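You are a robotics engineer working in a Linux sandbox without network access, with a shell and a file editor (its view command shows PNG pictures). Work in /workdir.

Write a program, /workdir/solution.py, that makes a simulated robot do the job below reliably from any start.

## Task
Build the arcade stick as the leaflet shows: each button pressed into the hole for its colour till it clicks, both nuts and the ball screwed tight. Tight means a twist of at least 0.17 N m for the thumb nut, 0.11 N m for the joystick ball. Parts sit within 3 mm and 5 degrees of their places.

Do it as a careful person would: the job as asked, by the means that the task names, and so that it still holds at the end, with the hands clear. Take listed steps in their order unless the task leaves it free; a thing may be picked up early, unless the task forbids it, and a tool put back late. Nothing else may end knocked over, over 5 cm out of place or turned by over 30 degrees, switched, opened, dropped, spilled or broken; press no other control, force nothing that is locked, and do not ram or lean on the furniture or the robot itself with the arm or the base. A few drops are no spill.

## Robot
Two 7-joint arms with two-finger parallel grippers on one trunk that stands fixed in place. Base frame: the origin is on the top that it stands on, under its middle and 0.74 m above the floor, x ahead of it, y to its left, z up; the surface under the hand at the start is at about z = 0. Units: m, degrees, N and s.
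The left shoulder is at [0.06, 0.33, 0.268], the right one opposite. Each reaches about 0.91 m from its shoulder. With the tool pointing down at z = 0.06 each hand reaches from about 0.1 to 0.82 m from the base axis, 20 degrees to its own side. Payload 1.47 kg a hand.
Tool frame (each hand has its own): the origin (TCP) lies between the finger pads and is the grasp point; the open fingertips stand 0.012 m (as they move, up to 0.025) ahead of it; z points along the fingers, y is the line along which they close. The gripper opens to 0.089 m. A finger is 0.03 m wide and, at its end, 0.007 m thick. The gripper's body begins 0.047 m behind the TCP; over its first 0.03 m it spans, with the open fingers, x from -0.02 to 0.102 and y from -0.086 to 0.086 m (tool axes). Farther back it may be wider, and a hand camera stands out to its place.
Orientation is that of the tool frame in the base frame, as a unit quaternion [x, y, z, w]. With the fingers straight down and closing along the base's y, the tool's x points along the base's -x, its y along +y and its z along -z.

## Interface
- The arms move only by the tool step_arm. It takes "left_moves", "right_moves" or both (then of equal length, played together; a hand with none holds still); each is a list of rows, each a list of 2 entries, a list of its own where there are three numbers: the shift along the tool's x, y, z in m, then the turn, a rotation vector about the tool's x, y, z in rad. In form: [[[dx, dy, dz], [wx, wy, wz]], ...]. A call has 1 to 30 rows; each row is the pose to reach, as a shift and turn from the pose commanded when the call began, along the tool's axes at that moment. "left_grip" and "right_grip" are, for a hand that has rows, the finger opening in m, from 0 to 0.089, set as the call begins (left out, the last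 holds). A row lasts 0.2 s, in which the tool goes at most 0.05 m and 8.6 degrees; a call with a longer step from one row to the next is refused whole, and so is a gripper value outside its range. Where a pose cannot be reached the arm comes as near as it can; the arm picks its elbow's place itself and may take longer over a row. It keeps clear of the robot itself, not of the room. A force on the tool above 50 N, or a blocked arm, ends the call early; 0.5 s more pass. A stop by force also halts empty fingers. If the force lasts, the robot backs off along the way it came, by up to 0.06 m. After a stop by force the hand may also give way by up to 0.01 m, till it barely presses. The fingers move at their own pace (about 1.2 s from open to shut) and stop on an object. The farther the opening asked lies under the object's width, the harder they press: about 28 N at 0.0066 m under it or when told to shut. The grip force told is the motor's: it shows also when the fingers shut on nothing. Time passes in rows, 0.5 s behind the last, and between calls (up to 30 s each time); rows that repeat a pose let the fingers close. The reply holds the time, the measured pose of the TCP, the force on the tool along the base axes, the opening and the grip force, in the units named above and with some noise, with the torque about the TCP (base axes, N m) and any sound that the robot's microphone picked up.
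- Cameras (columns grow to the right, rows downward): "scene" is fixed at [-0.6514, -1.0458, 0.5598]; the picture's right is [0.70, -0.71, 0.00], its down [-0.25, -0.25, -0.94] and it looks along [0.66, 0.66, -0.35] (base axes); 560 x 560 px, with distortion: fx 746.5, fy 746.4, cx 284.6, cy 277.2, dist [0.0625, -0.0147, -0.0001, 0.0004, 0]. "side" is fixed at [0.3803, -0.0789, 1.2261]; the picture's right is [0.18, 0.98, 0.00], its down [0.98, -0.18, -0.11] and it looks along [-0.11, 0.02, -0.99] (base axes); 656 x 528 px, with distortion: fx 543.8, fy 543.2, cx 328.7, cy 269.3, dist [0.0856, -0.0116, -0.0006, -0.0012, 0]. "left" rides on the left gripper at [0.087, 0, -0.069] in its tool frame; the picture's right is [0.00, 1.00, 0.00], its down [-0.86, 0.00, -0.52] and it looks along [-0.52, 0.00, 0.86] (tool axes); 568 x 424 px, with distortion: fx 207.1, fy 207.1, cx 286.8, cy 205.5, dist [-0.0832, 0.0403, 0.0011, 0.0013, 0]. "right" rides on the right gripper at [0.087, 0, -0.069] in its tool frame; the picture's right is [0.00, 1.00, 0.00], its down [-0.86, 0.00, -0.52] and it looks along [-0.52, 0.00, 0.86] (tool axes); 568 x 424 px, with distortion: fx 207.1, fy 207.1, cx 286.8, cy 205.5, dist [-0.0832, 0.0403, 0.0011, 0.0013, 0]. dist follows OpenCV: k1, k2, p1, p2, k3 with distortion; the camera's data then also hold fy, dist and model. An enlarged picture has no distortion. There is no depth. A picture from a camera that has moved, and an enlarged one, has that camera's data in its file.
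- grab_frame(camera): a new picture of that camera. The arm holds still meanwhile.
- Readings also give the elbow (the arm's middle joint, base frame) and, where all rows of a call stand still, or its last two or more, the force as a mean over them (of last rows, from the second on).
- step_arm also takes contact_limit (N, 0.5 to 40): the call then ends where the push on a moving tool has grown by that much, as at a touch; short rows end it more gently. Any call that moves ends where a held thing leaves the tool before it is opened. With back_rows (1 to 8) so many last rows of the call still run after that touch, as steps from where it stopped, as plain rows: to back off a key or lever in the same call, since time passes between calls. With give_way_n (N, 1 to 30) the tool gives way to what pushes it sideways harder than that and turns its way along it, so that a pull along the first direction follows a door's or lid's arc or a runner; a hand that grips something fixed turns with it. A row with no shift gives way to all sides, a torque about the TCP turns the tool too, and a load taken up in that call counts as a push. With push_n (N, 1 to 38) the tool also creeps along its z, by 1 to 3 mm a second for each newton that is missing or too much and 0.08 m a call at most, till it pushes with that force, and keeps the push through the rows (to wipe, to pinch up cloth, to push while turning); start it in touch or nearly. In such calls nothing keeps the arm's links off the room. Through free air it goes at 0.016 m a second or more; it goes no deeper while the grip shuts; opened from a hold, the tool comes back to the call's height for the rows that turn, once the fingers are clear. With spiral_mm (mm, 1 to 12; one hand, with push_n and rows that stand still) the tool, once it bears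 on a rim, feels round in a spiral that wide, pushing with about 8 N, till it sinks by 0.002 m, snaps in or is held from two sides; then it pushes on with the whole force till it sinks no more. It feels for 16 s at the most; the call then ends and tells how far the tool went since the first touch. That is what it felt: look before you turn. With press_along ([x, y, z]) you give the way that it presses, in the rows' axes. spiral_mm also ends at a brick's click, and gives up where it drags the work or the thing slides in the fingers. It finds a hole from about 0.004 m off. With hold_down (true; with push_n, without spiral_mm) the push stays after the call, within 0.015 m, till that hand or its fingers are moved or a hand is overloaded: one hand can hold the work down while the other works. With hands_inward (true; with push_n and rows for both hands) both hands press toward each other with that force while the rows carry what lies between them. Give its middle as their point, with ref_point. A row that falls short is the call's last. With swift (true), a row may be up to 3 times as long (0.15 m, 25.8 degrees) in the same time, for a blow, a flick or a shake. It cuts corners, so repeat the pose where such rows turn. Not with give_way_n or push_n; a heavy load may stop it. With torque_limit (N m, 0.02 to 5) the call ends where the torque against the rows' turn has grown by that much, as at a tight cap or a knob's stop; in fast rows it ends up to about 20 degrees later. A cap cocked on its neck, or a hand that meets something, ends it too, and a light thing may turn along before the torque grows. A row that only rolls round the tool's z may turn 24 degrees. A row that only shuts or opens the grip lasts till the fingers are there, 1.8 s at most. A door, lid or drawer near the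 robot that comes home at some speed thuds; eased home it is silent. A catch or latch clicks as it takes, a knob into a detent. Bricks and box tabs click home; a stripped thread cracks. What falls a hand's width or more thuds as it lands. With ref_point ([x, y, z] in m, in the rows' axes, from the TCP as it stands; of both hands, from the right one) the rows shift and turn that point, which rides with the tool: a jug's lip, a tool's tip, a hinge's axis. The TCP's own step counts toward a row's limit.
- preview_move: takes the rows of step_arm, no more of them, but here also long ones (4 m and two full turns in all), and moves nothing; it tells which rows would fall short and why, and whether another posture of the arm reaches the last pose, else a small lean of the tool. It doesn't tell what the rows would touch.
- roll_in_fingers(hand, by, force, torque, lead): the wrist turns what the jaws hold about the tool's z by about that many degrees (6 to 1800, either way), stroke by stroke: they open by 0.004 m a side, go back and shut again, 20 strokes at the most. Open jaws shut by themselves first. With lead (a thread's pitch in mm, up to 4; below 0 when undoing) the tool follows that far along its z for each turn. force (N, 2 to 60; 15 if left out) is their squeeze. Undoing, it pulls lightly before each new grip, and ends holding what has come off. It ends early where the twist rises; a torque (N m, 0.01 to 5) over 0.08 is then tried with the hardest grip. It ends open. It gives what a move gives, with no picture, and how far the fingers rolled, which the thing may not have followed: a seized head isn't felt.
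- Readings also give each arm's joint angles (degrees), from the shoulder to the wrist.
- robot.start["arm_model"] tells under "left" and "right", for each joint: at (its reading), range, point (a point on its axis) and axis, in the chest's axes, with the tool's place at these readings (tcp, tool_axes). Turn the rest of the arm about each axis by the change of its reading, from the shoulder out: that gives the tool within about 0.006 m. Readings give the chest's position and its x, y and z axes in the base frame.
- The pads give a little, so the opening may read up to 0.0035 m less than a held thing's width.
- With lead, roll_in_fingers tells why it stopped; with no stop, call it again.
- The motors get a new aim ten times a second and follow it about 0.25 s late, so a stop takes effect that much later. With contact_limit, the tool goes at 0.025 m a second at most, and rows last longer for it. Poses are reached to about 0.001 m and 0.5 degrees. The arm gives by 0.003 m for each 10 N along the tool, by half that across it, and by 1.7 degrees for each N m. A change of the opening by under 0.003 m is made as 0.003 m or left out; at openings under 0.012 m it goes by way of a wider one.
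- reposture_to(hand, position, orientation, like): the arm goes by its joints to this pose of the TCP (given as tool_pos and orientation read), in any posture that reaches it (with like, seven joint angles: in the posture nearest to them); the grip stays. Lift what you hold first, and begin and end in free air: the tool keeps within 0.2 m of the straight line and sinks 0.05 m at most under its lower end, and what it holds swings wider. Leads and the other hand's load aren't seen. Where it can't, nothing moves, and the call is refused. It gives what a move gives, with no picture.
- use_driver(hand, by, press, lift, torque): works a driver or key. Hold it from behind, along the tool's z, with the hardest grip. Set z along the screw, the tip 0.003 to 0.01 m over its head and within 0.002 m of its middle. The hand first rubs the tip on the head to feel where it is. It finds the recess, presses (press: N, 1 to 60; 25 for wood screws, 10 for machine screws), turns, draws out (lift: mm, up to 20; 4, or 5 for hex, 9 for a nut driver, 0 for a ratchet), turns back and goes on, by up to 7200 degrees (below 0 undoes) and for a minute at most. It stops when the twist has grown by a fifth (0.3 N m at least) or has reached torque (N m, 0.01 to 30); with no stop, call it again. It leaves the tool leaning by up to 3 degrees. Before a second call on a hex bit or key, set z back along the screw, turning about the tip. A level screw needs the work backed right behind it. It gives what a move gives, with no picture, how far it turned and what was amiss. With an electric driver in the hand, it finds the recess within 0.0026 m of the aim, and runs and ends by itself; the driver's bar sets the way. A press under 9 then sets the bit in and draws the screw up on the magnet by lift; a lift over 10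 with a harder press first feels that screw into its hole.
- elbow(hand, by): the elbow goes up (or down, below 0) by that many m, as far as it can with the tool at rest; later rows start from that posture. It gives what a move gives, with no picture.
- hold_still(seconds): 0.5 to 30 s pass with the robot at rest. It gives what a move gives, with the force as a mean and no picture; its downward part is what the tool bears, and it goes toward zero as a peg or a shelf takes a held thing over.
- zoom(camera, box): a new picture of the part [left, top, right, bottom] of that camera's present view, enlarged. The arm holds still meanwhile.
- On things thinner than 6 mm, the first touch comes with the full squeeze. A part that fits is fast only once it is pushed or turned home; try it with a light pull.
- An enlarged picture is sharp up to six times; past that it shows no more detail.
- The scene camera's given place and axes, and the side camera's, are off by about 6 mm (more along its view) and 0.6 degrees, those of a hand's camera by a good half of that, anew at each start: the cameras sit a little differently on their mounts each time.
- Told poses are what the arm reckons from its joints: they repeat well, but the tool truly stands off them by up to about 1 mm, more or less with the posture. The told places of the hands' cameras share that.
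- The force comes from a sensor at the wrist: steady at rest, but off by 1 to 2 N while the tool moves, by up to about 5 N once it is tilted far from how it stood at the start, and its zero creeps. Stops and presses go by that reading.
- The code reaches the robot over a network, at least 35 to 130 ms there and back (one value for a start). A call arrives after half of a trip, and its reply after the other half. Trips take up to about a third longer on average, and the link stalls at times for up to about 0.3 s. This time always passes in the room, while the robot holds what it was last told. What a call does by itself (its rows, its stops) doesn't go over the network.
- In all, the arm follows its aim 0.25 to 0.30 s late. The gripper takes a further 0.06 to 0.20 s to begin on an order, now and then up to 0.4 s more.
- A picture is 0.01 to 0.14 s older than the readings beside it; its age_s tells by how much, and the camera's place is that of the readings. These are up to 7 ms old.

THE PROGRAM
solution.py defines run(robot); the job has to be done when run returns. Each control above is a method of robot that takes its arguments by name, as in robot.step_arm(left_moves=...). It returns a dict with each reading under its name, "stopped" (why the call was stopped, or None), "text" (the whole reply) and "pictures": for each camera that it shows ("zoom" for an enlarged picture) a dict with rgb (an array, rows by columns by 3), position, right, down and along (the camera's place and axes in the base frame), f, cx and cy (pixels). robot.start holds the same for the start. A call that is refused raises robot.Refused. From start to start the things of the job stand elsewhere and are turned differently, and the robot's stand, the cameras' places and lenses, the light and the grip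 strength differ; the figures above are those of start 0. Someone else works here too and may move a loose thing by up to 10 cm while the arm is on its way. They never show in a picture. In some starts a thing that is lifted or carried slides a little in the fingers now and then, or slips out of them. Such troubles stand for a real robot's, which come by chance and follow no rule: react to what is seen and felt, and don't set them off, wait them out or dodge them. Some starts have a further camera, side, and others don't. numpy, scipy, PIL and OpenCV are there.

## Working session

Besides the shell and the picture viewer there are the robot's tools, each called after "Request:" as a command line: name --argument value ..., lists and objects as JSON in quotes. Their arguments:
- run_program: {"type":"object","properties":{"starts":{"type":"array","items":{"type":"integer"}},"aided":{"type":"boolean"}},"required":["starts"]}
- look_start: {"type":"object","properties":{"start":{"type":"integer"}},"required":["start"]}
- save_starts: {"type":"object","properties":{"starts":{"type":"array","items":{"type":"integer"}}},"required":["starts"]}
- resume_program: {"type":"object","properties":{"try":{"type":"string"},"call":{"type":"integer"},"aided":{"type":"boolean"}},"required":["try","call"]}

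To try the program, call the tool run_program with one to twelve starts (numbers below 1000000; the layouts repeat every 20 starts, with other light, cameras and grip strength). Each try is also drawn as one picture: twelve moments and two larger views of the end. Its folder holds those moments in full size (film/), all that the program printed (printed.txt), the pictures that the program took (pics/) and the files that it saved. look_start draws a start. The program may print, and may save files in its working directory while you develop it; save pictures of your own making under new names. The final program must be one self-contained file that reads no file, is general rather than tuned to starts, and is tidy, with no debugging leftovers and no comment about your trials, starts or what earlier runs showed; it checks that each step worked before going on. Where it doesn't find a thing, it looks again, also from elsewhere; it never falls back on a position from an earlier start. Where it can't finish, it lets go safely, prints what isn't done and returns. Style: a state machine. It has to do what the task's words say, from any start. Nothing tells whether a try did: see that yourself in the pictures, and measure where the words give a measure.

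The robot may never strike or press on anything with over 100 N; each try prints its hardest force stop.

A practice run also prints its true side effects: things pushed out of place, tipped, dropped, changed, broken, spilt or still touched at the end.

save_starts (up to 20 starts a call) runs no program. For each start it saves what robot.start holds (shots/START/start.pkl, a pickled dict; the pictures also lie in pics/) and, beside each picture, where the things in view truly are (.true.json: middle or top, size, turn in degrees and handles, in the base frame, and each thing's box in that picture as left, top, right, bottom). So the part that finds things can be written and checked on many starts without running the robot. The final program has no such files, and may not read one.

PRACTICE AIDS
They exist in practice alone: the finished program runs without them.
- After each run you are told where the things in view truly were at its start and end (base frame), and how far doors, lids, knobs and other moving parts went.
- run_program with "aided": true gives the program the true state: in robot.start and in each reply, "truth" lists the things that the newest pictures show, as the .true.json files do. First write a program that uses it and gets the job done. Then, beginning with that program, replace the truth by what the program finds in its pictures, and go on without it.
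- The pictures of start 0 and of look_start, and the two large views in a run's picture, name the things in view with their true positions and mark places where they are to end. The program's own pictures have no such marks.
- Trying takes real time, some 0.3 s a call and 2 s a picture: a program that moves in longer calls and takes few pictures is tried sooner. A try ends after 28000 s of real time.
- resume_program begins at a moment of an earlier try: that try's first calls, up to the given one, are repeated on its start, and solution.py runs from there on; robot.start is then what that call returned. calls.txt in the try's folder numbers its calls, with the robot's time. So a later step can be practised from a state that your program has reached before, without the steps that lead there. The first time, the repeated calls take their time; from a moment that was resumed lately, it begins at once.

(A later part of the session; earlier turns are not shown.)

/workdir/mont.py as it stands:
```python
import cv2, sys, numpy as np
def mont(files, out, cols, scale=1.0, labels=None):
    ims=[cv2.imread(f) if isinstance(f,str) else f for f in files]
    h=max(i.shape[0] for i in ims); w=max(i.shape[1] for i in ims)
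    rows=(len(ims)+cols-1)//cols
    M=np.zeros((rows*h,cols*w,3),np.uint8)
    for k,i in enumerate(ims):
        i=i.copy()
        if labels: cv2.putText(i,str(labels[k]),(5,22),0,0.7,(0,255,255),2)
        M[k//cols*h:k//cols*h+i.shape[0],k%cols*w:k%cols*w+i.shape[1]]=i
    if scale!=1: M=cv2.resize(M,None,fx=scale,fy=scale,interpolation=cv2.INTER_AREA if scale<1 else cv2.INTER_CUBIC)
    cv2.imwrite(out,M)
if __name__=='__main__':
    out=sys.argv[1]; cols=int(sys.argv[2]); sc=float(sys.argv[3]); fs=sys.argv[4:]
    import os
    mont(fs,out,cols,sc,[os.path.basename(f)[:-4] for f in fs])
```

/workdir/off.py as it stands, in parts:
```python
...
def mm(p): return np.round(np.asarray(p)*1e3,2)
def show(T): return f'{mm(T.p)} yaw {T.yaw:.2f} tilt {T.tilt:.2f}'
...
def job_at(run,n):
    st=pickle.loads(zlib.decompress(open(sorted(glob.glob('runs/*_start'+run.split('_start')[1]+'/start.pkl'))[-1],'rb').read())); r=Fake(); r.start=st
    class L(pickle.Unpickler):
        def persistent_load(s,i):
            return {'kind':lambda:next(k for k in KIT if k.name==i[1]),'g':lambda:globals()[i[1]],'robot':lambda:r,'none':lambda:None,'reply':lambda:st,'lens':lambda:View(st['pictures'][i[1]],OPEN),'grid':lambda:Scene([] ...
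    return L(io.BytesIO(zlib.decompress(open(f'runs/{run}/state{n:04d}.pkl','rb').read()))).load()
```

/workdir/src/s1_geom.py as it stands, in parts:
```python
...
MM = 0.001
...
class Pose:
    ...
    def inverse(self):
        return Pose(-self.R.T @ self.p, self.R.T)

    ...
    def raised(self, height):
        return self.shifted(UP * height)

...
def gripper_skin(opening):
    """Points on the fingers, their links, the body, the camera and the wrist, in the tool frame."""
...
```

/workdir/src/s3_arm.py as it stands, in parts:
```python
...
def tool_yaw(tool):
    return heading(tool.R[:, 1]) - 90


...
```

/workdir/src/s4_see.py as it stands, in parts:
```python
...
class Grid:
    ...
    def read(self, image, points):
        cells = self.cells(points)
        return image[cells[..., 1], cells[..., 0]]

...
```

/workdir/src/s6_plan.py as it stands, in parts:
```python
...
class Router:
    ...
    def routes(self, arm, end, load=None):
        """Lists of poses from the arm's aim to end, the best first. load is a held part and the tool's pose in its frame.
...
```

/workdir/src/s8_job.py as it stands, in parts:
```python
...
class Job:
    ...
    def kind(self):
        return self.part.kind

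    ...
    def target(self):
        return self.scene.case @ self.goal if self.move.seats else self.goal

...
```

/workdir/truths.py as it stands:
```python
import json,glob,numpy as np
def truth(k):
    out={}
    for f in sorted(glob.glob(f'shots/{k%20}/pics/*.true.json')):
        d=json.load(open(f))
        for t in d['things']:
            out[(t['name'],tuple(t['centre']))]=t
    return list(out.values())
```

```bash
cd /workdir && cat lg.sh && ./lg.sh 063_start178 590 650 260 | grep -v "fit measure_case\|fit find_fallen" | head -120
```

```text
#!/bin/bash
# lg.sh run from to : log between call numbers, without picture lines
awk -v a=$2 -v b=$3 '/^#[0-9]+/{n=substr($1,2)+0} n>=a && n<=b' runs/$1/log.txt | grep -v -E "^#[0-9]+ prev [lr]$" | awk '/^#[0-9]+ (grab|zoom) [lr]$/{printf "%s%s ", $1, substr($2,1,1); next} {print}' | cut -c1-${4:-200}
#590 1014s step l  p 252.9,168.2,123.1 q 36,-36,5,166,3,51,24 F 0,0,1 w 30.7/0 
#591z >>  fit check teal button [254.5 165.6  30.1] yaw 166.6 tilt 0.0 moved [ 2.2 -1.4  0.6] sup 0.84 n 47
== CHOOSE after #591 
== APPROACH after #591 purple button right cost 2.8 seats True stance 0/0 from [ 553.  -137.7   -3.2] yaw 105.0 tilt 0.0 to [272.3 126.2  29.5] yaw -163.4 tilt 0.0
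#593 1016s step l  p 259.1,163.1,200.3 q 35,-41,4,156,3,67,24 F 0,0,1 w 30.7/0 
#594 1018s repo l  p 327.7,599.6,330.5 q -44,-19,-1,119,-0,80,0 F 0,0,1 w 30.7/0 
#595 1020s step r grip=0.044 p 220.8,-674.7,329.9 q -65,-19,0,119,0,80,-0 F -0,0,-0 w 44.0/0 
#596 1023s repo r  p 451.0,-176.7,199.7 q 19,-8,2,130,0,57,96 F -0,0,-0 w 44.0/0 
#598 1025s step r  p 553.3,-137.9,136.0 q 19,17,2,111,-1,52,97 F -0,-0,-0 w 44.0/0 
== LOCATE after #598 
#599g #600z #601z #602z >>  fit locate purple button [ 549.8 -133.8   -0.5] yaw 105.0 tilt 0.0 moved [4.6 2.1 2.7] sup 0.80 n 56
#603 1031s step r lim=8 p 550.1,-133.0,84.0 q 20,22,2,114,-1,44,98 F -0,-0,0 w 44.0/0 
#604z >>  fit locate purple button [ 549.9 -133.8   -0.2] yaw 105.0 tilt 0.0 moved [-0.1 -0.   0.3] sup 0.88 n 129
== PICK after #604 
#605 1034s step r lim=6 p 549.6,-133.6,49.9 q 20,25,2,115,-1,40,98 F -0,0,0 w 44.0/0 
#606 1035s step r grip=0.0 p 549.6,-133.6,50.1 q 20,25,2,115,-1,40,98 F -0,-0,0 w 24.3/28 
#607 1036s step r lim=12 p 550.2,-133.7,56.3 q 20,25,2,115,-1,40,98 F -0,0,-0 w 24.3/28 
#608z >>  fit measure_grip purple button [ 549.8 -132.9    4.7] yaw 105.1 tilt 0.2 moved [ 0.9  0.3 -1.7] sup 0.75 n 41
>>  fit measure_grip purple button [ 549.8 -133.     4.3] yaw 105.1 tilt 1.6 moved [ 0.8  0.3 -2. ] sup 0.91 n 51
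== CARRY after #608 
#610 1042s step r  p 397.8,-364.1,56.4 q 3,-5,-9,156,-2,29,80 F -0,0,0 w 24.3/28 
#611 1047s step r  p 341.6,-55.5,59.2 q 31,4,13,144,-2,32,63 F -0,0,-0 w 0.0/23 stopped in row 20 (right hand): the held thing left the tool
!! TROUBLE carry the right hand was stopped short: stopped in row 20 (right hand): the held thing left the tool; the commanded pose is now the measured one
== RECOVER after #611 foot [-13.5 193.8 -21.9]
#612 1049s step r grip=0.0313 p 341.5,-55.5,59.1 q 31,4,13,144,-2,32,63 F -0,0,-0 w 30.7/0 
#613 1050s step r  p 341.7,-55.9,119.5 q 30,-5,14,142,2,43,61 F -0,0,0 w 30.7/0 
== SEARCH after #613 
#615 1052s step r  p 341.6,-55.8,200.5 q 30,-13,13,135,3,58,59 F 0,0,-0 w 30.7/0 
#616 1054s repo r  p 340.8,-55.4,199.5 q 43,-13,2,135,0,57,0 F -0,0,-0 w 30.7/0 
#617g #618z >>  add purple button [ 340.1 -102.2   10.6] yaw 61.7 tilt 82.7
#619z #620z == CHOOSE after #620 
== APPROACH after #620 purple button right cost 9.7 seats False stance 0/0 from [ 340.1 -102.2   10.6] yaw -103.7 tilt 82.7 to [ 310. -120.    0.] yaw -13.4 tilt 0.0
#621 1065s step r grip=0.053 p 340.8,-55.4,199.5 q 42,-13,2,135,0,57,0 F -1,0,-0 w 52.8/0 
#622 1066s repo r  p 345.5,-79.8,199.9 q 40,-15,1,138,0,58,-35 F -0,0,-0 w 52.8/0 
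#624 1068s step r  p 345.1,-80.1,120.6 q 40,-8,2,145,0,43,-35 F -0,0,0 w 52.8/0 
== LOCATE after #624 
#625g #626z >>  fit locate purple button [ 340.4 -101.4   12. ] yaw -103.7 tilt 82.5 moved [1.3 0.1 1. ] sup 0.85 n 75
#627 1073s step r lim=8 p 345.6,-79.7,67.4 q 40,0,2,147,1,32,-35 F -0,0,-0 w 52.8/0 
#628z >>  fit locate purple button [ 340.3 -100.9   13.1] yaw -103.7 tilt 82.1 moved [ 1.  -0.3  0.6] sup 0.71 n 121
== PICK after #628 
#629 1076s step r lim=6 p 345.9,-79.7,33.6 q 39,6,2,148,0,26,-35 F -0,0,0 w 52.8/0 
#630 1077s step r grip=0.0 p 346.0,-79.3,33.7 q 39,6,2,148,1,26,-35 F 0,0,0 w 33.3/29 
#631 1078s step r lim=12 p 346.1,-79.3,40.1 q 39,5,2,148,1,27,-35 F 0,0,0 w 33.3/28 
#632z >>  fit measure_grip purple button [ 340.5 -101.5   19.8] yaw -102.6 tilt 82.2 moved [ 0.4  0.1 -0.5] sup 0.74 n 58
>>  fit measure_grip purple button [ 340.8 -100.4   19.6] yaw -103.2 tilt 77.7 moved [0.1 0.1 0.6] sup 0.64 n 49
== CARRY after #632 
#634 1084s step r  p 328.1,-121.8,39.3 q 34,-1,4,156,0,25,-123 F -0,0,0 w 33.3/28 
#635 1088s step r  p 328.5,-122.0,45.2 q 15,51,0,98,30,107,-166 F -2,0,18 w 33.3/28 
!! TROUBLE carry the right hand was stopped short: out of reach
== RECOVER after #635 foot [ 3.   2.9 18.9]
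#636 1089s step r lim=8 p 329.5,-122.4,48.2 q 15,52,0,96,30,109,-165 F 3,2,6 w 33.3/28 
== CARRY after #636 
#638 1093s step r  p 281.8,-164.9,197.3 q 12,25,-0,114,28,119,-162 F 0,-0,-0 w 33.3/28 
!! TROUBLE carry the right hand was stopped short: out of reach
== RECOVER after #638 foot [299.1 220.7 171.9]
#639 1094s step r lim=8 p 281.8,-165.0,203.2 q 11,25,-0,114,28,120,-162 F -0,-0,-0 w 33.3/28 
== CARRY after #639 
#641 1097s step r  p 346.0,-227.8,66.6 q -0,43,-9,111,37,107,-170 F 0,-0,-0 w 0.0/17 stopped in row 11 (right hand): the held thing left the tool
!! TROUBLE carry the right hand was stopped short: stopped in row 11 (right hand): the held thing left the tool; the commanded pose is now the measured one
== RECOVER after #641 foot [  58.2 -283.    41.2]
#642 1099s step r grip=0.0403 p 346.0,-228.0,66.5 q -0,43,-9,111,37,107,-170 F 0,-0,0 w 40.0/0 
#643 1101s step r  p 345.4,-227.4,126.5 q -1,34,-9,114,37,112,-166 F 0,0,-0 w 40.0/0 
== SEARCH after #643 
#645 1102s step r  p 331.5,-233.0,200.1 q -2,23,-9,118,36,118,-161 F 0,0,-0 w 40.0/0 
#646 1106s repo r  p 333.3,-216.9,200.1 q 22,-34,0,152,0,62,-1 F -0,0,0 w 40.0/0 
#647g #648z #649z >>  add thumb nut [ 237.5 -175.4   17.8] yaw 0.0 tilt 0.0
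#650z 
```

```bash
cd /workdir && cat off.py && cat dev.py
```

```text
from scipy.optimize import least_squares
import json,glob,os,pickle,zlib,re,io
for f in sorted(glob.glob('src/s*.py')): exec(compile(open(f).read(),f,'exec'))
from mont import mont
from truths import truth
def bgr(rgb): return np.clip(rgb,0,255).astype(np.uint8)[...,::-1].copy()
def draw(view,pose,groups,reach=1e-3,blockers=(),s=2):
    im=cv2.resize(bgr(view.rgb),None,fx=s,fy=s,interpolation=cv2.INTER_CUBIC)
    m=match_edges(view,pose,groups,reach,blockers)
    for p,q,f in zip(view.project(pose(m.points)),m.pixels,m.found):
        cv2.circle(im,tuple(np.int32(((p+.5)*s-.5)*16)),20,(0,255,255),-1,cv2.LINE_AA,4)
        if f: cv2.circle(im,tuple(np.int32(((q+.5)*s-.5)*16)),14,(255,0,255),-1,cv2.LINE_AA,4)
    return im
def dfit(view,kind,pose,reach=1e-3,blockers=(),s=1):
    model=kind.model if isinstance(kind,Kind) else kind
    return draw(view,pose,model(pose.inverse()(view.pose.p)),reach,blockers,s)
C20={k:Pose(*v) for k,v in pickle.load(open('my/cases20.pkl','rb')).items()}
_s=pickle.load(open('shots/5/start.pkl','rb')); _chest=Pose(_s['chest position'],np.array(_s['chest axes']).T)
ch={h:Chain(_s['arm_model'][h],_chest) for h in('left','right')}
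_P={}
def rpic(run,n):
    if run not in _P: _P[run]=pickle.load(open(f'runs/{run}/pics.pkl','rb'))
    p=dict(_P[run][n]); f=glob.glob(f'runs/{run}/p{n:04d}.*')[0]; p['rgb']=cv2.imread(f)[...,::-1].copy(); return p
def cal(run):
    c,p=pickle.load(open(f'runs/{run}/cal.pkl','rb')); return {h:c[h][0] for h in c},{h:c[h][1] for h in c},Pose(*p)
def cview(run,n):
    M,G,_=cal(run); p=rpic(run,n); return View(p,p['width'],M[p['hand']],G[p['hand']])
def mm(p): return np.round(np.asarray(p)*1e3,2)
def show(T): return f'{mm(T.p)} yaw {T.yaw:.2f} tilt {T.tilt:.2f}'
np.set_printoptions(suppress=True,linewidth=170)
def dims(make,p0,views,pose,free=(1,1,.3),reach=(3,2,1.2,.8),prior=3.):
    """fit shape parameters p (mm) and the place; make(p) -> model"""
    x=np.r_[p0,0,0,0].astype(float); n=len(p0); x0=x.copy()
    for r in reach:
        P=pose.shifted(x[n:]*MM); eyes=[P.inverse()(v.pose.p) for v in views]
        ms=[match_edges(v,P,make(x[:n])(e),r*MM) for v,e in zip(views,eyes)]
        def err(y):
            Q=pose.shifted(y[n:]*MM); out=[]
            for v,e,m in zip(views,eyes,ms):
                pts=np.concatenate([g.points for g in make(y[:n])(e)])
                if len(pts)<=m.index.max(): return np.full(N,1e3)
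                out.append((np.sum((v.project(Q(pts[m.index]))-m.pixels)*m.normals,1)/m.scale*1e3)[m.found]/.1)
            return np.concatenate(out+[(y[:n]-x0[:n])/prior,y[n:]/np.array(free)/3])
        N=sum(m.found.sum() for m in ms)+len(x)
        x=least_squares(err,x,loss='soft_l1',diff_step=None).x
    return x[:n].round(2),pose.shifted(x[n:]*MM),np.median(np.abs(err(x)))*.1
class Fake:
    class Refused(Exception): pass
def job_at(run,n):
    st=pickle.loads(zlib.decompress(open(sorted(glob.glob('runs/*_start'+run.split('_start')[1]+'/start.pkl'))[-1],'rb').read())); r=Fake(); r.start=st
    class L(pickle.Unpickler):
        def persistent_load(s,i):
            return {'kind':lambda:next(k for k in KIT if k.name==i[1]),'g':lambda:globals()[i[1]],'robot':lambda:r,'none':lambda:None,'reply':lambda:st,'lens':lambda:View(st['pictures'][i[1]],OPEN),'grid':lambda:Scene([]).grid}[i[0]]()
    return L(io.BytesIO(zlib.decompress(open(f'runs/{run}/state{n:04d}.pkl','rb').read()))).load()


# ---- development wrapper (not part of the final program)
import pickle, base64, zlib, traceback, io, sys, time
STATE = None
class Logged:
    def __init__(s, robot):
        s._r = robot; s.Refused = robot.Refused; s.start = dict(robot.start); s.n = 0; s.f = open('log.txt', 'w'); s.t = s.start.get('t', 0)
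        if STATE:
            first = STATE['start']; s.n = STATE['call']
            s.start = {**first, **{k: v for k, v in s.start.items() if k != 'pictures'}, 'pictures': first['pictures']}
        global LOG; LOG = s
    def note(s, *a):
        print(*a, file=s.f); s.f.flush()
    def __getattr__(s, name):
        def call(**k):
            s.n += 1
            h = k.get('hand') or k.get('camera') or ('left' if 'left_moves' in k else 'right')
            opts = ' '.join(f"{a.replace('left_', '').replace('right_', '').replace('contact_limit', 'lim')}={round(b, 4) if isinstance(b, float) else b}" for a, b in k.items() if a not in ('hand', 'camera', 'left_moves', 'right_moves', 'position', 'orientation', 'like', 'box'))
            try: r = getattr(s._r, name)(**k)
            except s.Refused as e:
                s.note(f'#{s.n} {name} {h} REFUSED {e}'); raise
            s.t = r.get('t', s.t)
            if name in ('grab_frame', 'zoom'):
                p = dict(r['pictures']['zoom' if name == 'zoom' else h]); del p['rgb']; p['hand'] = h; p['width'] = s.last[h+'_width']
                s.note(f'#{s.n} {name[:4]} {h[0]}')
                PICS[s.n] = p
                cv2.imwrite(f'p{s.n:04d}.jpg', r['pictures']['zoom' if name == 'zoom' else h]['rgb'][..., ::-1], [cv2.IMWRITE_JPEG_QUALITY, 97, cv2.IMWRITE_JPEG_SAMPLING_FACTOR, cv2.IMWRITE_JPEG_SAMPLING_FACTOR_444])
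                return r
            extra = [l for l in r['text'].split('\n') if not l.startswith(('left_', 'right_', 'chest', 't:', 'stops so far', 'left joints', 'right joints'))]
            if h+'_tool_pos' in r:
                s.last = r
                f = lambda v, d: ','.join(f'{x:.{d}f}' for x in v)
                s.note(f"#{s.n} {s.t:.0f}s {name[:4]} {h[0]} {opts} p {f(np.array(r[h+'_tool_pos'])*1e3, 1)} q {f(r[h+'_joint angles'], 0)} F {f(r[h+'_ft_force'], 0)} w {r[h+'_width']*1e3:.1f}/{r[h+'_finger_force']:.0f}", *[e.replace('the force on the tool changed by as much as was asked', 'TOUCH').split('; the commanded pose')[0] for e in (extra or [r['stopped'] or ''])])
            else: s.note(f'#{s.n} {name[:4]} {h[0]}', *[e for e in extra if 'every row is in reach' not in e])
            return r
        return call
PICS = {}
def note(*a): LOG.note('>>', *a)
np.set_printoptions(suppress=True)
def mm(p): return np.round(np.asarray(p)*1e3, 1)
def show(T): return f'{mm(T.p)} yaw {T.yaw:.1f} tilt {T.tilt:.1f}'
_fit_model = fit_model
def fit_model(model, guess, views, *a, **k):
    f = _fit_model(model, guess, views, *a, **k); who = sys._getframe(1).f_code.co_name
    who = sys._getframe(3).f_code.co_name if who == '<genexpr>' else who
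    if who not in ('identify', 'find_plate', 'find_case', 'lying_poses'):
        name = next((kind.name for kind in KIT if kind.model is model), 'case')
        note(f' fit {who} {name} {show(f.pose)} moved {mm(guess.inverse()(f.pose.p))} sup {f.support:.2f} n {f.count}')
    return f
_add = Scene.add
def add(self, part):
    note(' add', part.kind.name, show(part.pose)); _add(self, part)
Scene.add = add
class Saver(pickle.Pickler):
    def persistent_id(s, o):
        if isinstance(o, Kind): return ('kind', o.name)
        if isinstance(o, type) and o.__module__ == __name__ and globals().get(o.__name__) is o: return ('g', o.__name__)
        if isinstance(o, Logged): return ('robot',)
        if isinstance(o, View): return ('lens', next(a.name for a in JOB.arms if a.lens is o))
        if isinstance(o, Grid): return ('grid',)
        if any(o is a.reply for a in JOB.arms): return ('reply',)
        if o is JOB.scene.room and o is not None: return ('none',)
class Loader(pickle.Unpickler):
    def persistent_load(s, i):
        return {'kind': lambda: next(k for k in KIT if k.name == i[1]), 'g': lambda: globals()[i[1]], 'robot': lambda: LOG, 'none': lambda: None, 'reply': lambda: LOG.start,
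                'lens': lambda: View(LOG.start['pictures'][i[1]], OPEN), 'grid': lambda: Scene([]).grid}[i[0]]()
def logged_state(name, method):
    def state(self):
        extra = ''
        if name == 'approach': extra = f'{self.kind.name} {self.arm.name} cost {self.move.cost:.1f} seats {self.move.seats} stance {self.move.grasp.stance.angles[2]}/{self.move.grasp.stance.angles[4]} from {show(self.move.start)} to {show(self.move.goal)}'
        if name in ('press', 'thread', 'check', 'recover', 'tighten') and self.grip is not None: extra = f'foot {mm(self.target.inverse()(self.held.p))}'
        LOG.note(f'== {name.upper()} after #{LOG.n} {extra}')
        b = io.BytesIO(); Saver(b).dump(self); open(f'state{LOG.n:04d}.pkl', 'wb').write(zlib.compress(b.getvalue(), 1)) if name in ('choose', 'align', 'recover', 'tighten', 'approach', 'insert', 'press', 'thread', 'pick', 'search', 'carry', 'make_room') and not SAVED.get(LOG.n) else None
        SAVED[LOG.n] = SAVED.get(LOG.n) or name in ('choose', 'recover')
        try: return method(self)
        except Trouble as e: LOG.note('!! TROUBLE', name, e); raise
    return state
SAVED = {}
for _s in State:
    if hasattr(Job, _s.name.lower()): setattr(Job, _s.name.lower(), logged_state(_s.name.lower(), getattr(Job, _s.name.lower())))
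def run(robot):
    global JOB
    r = Logged(robot); r.last = r.start
    if not STATE:
        st = {k: v for k, v in robot.start.items() if k != 'truth'}; st['pictures'] = {h: {**st['pictures'][h], 'rgb': st['pictures'][h]['rgb']*0} for h in ('left', 'right')}
        open('start.pkl', 'wb').write(zlib.compress(pickle.dumps(st)))
    try:
        if STATE: JOB = Loader(io.BytesIO(zlib.decompress(STATE['state']))).load()
        else: JOB = Job(r)
        for k, v in vars(Job(r)).items(): vars(JOB).setdefault(k, v)
        HOOK(JOB)
        JOB.run()
    except Exception: print(traceback.format_exc()[-900:]); r.note(traceback.format_exc())
    finally:
        pickle.dump(PICS, open('pics.pkl', 'wb'))
        if JOB.scene.case is not None: pickle.dump(({a.name: (a.mount, a.gains) for a in JOB.arms}, (JOB.scene.case.p, JOB.scene.case.R)), open('cal.pkl', 'wb'))
        print(f'calls {r.n} time {r.t:.0f}s cpu {time.process_time():.0f}s hues', JOB.scout.hues)
def HOOK(job): pass
```

```bash
cd /workdir && cat > t20.py <<'E'
exec(open('off.py').read())
job=job_at('063_start178',632)
arm=job.arm
print(job.state, show(job.part.pose), show(job.target), show(job.grip))
print('aim',show(arm.aim))
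part,grip=job.part,job.grip
end=(job.target@grip).raised(14*MM)
arm.reply=dict(arm.reply); arm.reply['right_width']=0.0333
paths=job.pilot.router.routes(arm,end,(part,grip))
skin=gripper_skin(0.0333)
for p in paths[0]:
    pts=p(skin); k=pts[:,2].argmin()
    print(show(p), round(tool_yaw(p)), 'low', mm(pts[k]), mm(skin[k]), 'part', mm((p@grip.inverse())(part.kind.skin)[:,2].min()))
import inspect
E
python3 t20.py; grep -n "def gripper_skin" -A22 src/s*.py
```

```text
State.CARRY [ 340.25 -100.88   13.11] yaw -103.73 tilt 82.07 [ 310. -120.    0.] yaw -13.42 tilt 0.00 [16.97 -0.13 25.4 ] yaw -180.00 tilt 97.34
aim [345.82 -79.28  40.79] yaw 75.62 tilt 179.40
[345.82 -79.28  39.22] yaw 75.62 tilt 179.40 -104 low [363.11 -99.45  14.56] [-15.5   21.8   24.47] part 5.0
[345.82 -79.28  39.22] yaw 75.62 tilt 179.50 -104 low [363.11 -99.5   14.59] [-15.5   21.8   24.47] part 5.03
[345.82 -79.28  39.19] yaw 75.62 tilt 179.60 -104 low [363.1  -99.54  14.6 ] [-15.5   21.8   24.47] part 5.03
[345.82 -79.28  39.16] yaw 75.62 tilt 179.70 -104 low [363.1  -99.58  14.6 ] [-15.5   21.8   24.47] part 5.03
[345.82 -79.28  39.13] yaw 75.62 tilt 179.80 -104 low [363.09 -99.62  14.6 ] [-15.5   21.8   24.47] part 5.03
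[345.82 -79.28  39.1 ] yaw 75.62 tilt 179.90 -104 low [363.09 -99.67  14.61] [-15.5   21.8   24.47] part 5.03
[345.82 -79.28  39.07] yaw 75.62 tilt 180.00 -104 low [365.71 -96.92  14.61] [-12.14  23.65  24.47] part 5.03
[344.79 -82.66  39.04] yaw 81.64 tilt 180.00 -98 low [366.42 -98.11  14.58] [-12.14  23.65  24.47] part 5.0
[343.73 -86.02  39.04] yaw 87.66 tilt 180.00 -92 low [366.87 -99.12  14.58] [-12.14  23.65  24.47] part 5.0
[342.65 -89.36  39.04] yaw 93.68 tilt 180.00 -86 low [367.03 -99.96  14.58] [-12.14  23.65  24.47] part 5.0
[341.54 -92.69  39.04] yaw 99.70 tilt 180.00 -80 low [ 366.89 -100.67   14.58] [-12.14  23.65  24.47] part 5.0
[340.4  -96.    39.04] yaw 105.72 tilt 180.00 -74 low [ 366.45 -101.28   14.58] [-12.14  23.65  24.47] part 5.0
[339.33 -99.23  39.04] yaw 111.73 tilt 180.00 -68 low [ 365.79 -101.75   14.58] [-12.14  23.65  24.47] part 5.0
[ 338.23 -102.45   39.04] yaw 117.75 tilt 180.00 -62 low [ 364.82 -102.18   14.58] [-12.14  23.65  24.47] part 5.0
[ 337.11 -105.65   39.04] yaw 123.77 tilt 180.00 -56 low [ 363.52 -102.6    14.58] [-12.14  23.65  24.47] part 5.0
[ 335.97 -108.83   39.04] yaw 129.78 tilt 180.00 -50 low [ 361.91 -103.03   14.58] [-12.14  23.65  24.47] part 5.0
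[ 334.8  -112.     39.04] yaw 135.80 tilt 180.00 -44 low [ 359.99 -103.51   14.58] [-12.14  23.65  24.47] part 5.0
[ 333.16 -114.43   39.04] yaw 141.96 tilt 180.00 -38 low [ 357.29 -103.29   14.58] [-12.14  23.65  24.47] part 5.0
[ 331.5  -116.85   39.04] yaw 148.11 tilt 180.00 -32 low [ 354.3  -103.19   14.58] [-12.14  23.65  24.47] part 5.0
[ 329.83 -119.27   39.04] yaw 154.27 tilt 180.00 -26 low [ 351.04 -103.23   14.58] [-12.14  23.65  24.47] part 5.0
[ 328.16 -121.67   39.04] yaw 160.42 tilt 180.00 -20 low [ 347.52 -103.46   14.58] [-12.14  23.65  24.47] part 5.0
[ 326.47 -124.06   42.11] yaw 166.58 tilt 180.00 -13 low [ 343.77 -103.88   17.65] [-12.14  23.65  24.47] part 8.07
[ 326.47 -124.06   43.37] yaw 166.58 tilt 166.22 -13 low [ 340.51 -105.01   15.92] [-15.5   21.8   24.47] part 6.26
[ 326.47 -124.06   43.37] yaw 166.58 tilt 152.45 -13 low [ 333.89 -103.43   14.51] [-15.5   21.8   24.47] part 5.0
[ 326.47 -124.06   43.37] yaw 166.58 tilt 138.67 -13 low [ 327.14 -101.81   14.77] [-15.5   21.8   24.47] part 5.16
[ 326.47 -124.06   43.93] yaw 166.58 tilt 124.89 -13 low [ 320.64 -100.26   17.22] [-15.5   21.8   24.47] part 8.08
[ 326.47 -124.06   65.56] yaw 166.58 tilt 111.12 -13 low [314.76 -98.86  42.29] [-15.5   21.8   24.47] part 34.13
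[ 326.47 -124.06   65.56] yaw 166.58 tilt 97.34 -13 low [386.43 -95.08  32.88] [-39.    42.11 -47.  ] part 40.36
[ 326.47 -124.06   39.4 ] yaw 166.58 tilt 97.34 -13 low [386.43 -95.08   6.73] [-39.    42.11 -47.  ] part 14.2
src/s1_geom.py:306:def gripper_skin(opening):
src/s1_geom.py-307-    """Points on the fingers, their links, the body, the camera and the wrist, in the tool frame."""
src/s1_geom.py-308-    tip = fingertips(opening)
src/s1_geom.py-309-    solids = [Box(0, 0, 0.078, 0.112, -0.12, -0.047, (4, 5)), Box(0.081, 0, 0.042, 0.096, -0.08, -0.047, (3, 7)),
src/s1_geom.py-310-              Box(0.05, 0, 0.07, 0.04, -0.055, -0.047, (5, 2)), Cylinder(0, 0, 0.1, -0.2, -0.13, 10)]
src/s1_geom.py-311-    for side in (1, -1):
src/s1_geom.py-312-        solids.append(Box(0, side * (opening / 2 + 3.5 * MM), 31 * MM, 7 * MM, tip - 38 * MM, tip, (6, 2)))
src/s1_geom.py-313-        solids.append(Box(0, side * (opening / 2 + 11 * MM), 18 * MM, 8 * MM, tip - 38 * MM, tip - 12 * MM, (3, 1)))
src/s1_geom.py-314-        solids.append(Box(0, side * (opening / 2 + 22 * MM), 28 * MM, 44 * MM, tip - 50 * MM, tip - 38 * MM, (3, 4)))
src/s1_geom.py-315-    return np.concatenate([solid.skin() for solid in solids])
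src/s1_geom.py-316-
src/s1_geom.py-317-
src/s1_geom.py-318-class View:
src/s1_geom.py-319-    """One picture of a hand camera. mount is the camera's measured offset from its told pose."""
src/s1_geom.py-320-
src/s1_geom.py-321-    def __init__(self, picture, opening, mount=np.zeros(6), gains=np.ones(3)):
src/s1_geom.py-322-        self.raw = np.asarray(picture["rgb"], np.float32)
src/s1_geom.py-323-        self.rgb = self.raw * np.float32(gains)
src/s1_geom.py-324-        self.size = np.array(self.raw.shape[1::-1])
src/s1_geom.py-325-        axes = np.array([picture["right"], picture["down"], picture["along"]], float).T
src/s1_geom.py-326-        self.told = Pose(picture["position"], Rotation.from_matrix(axes).as_matrix())
src/s1_geom.py-327-        self.pose = self.told.nudged(mount)
src/s1_geom.py-328-        self.tool = self.told @ CAMERA_IN_TOOL.inverse()
```

```bash
cd /workdir && python3 mont.py my/a.png 3 0.8 runs/063_start178/p0617.jpg runs/063_start178/p0625.jpg runs/063_start178/p0632.jpg runs/063_start178/p0647.jpg runs/063_start178/p0648.jpg runs/063_start178/p0649.jpg
```

```text
(no output)
```

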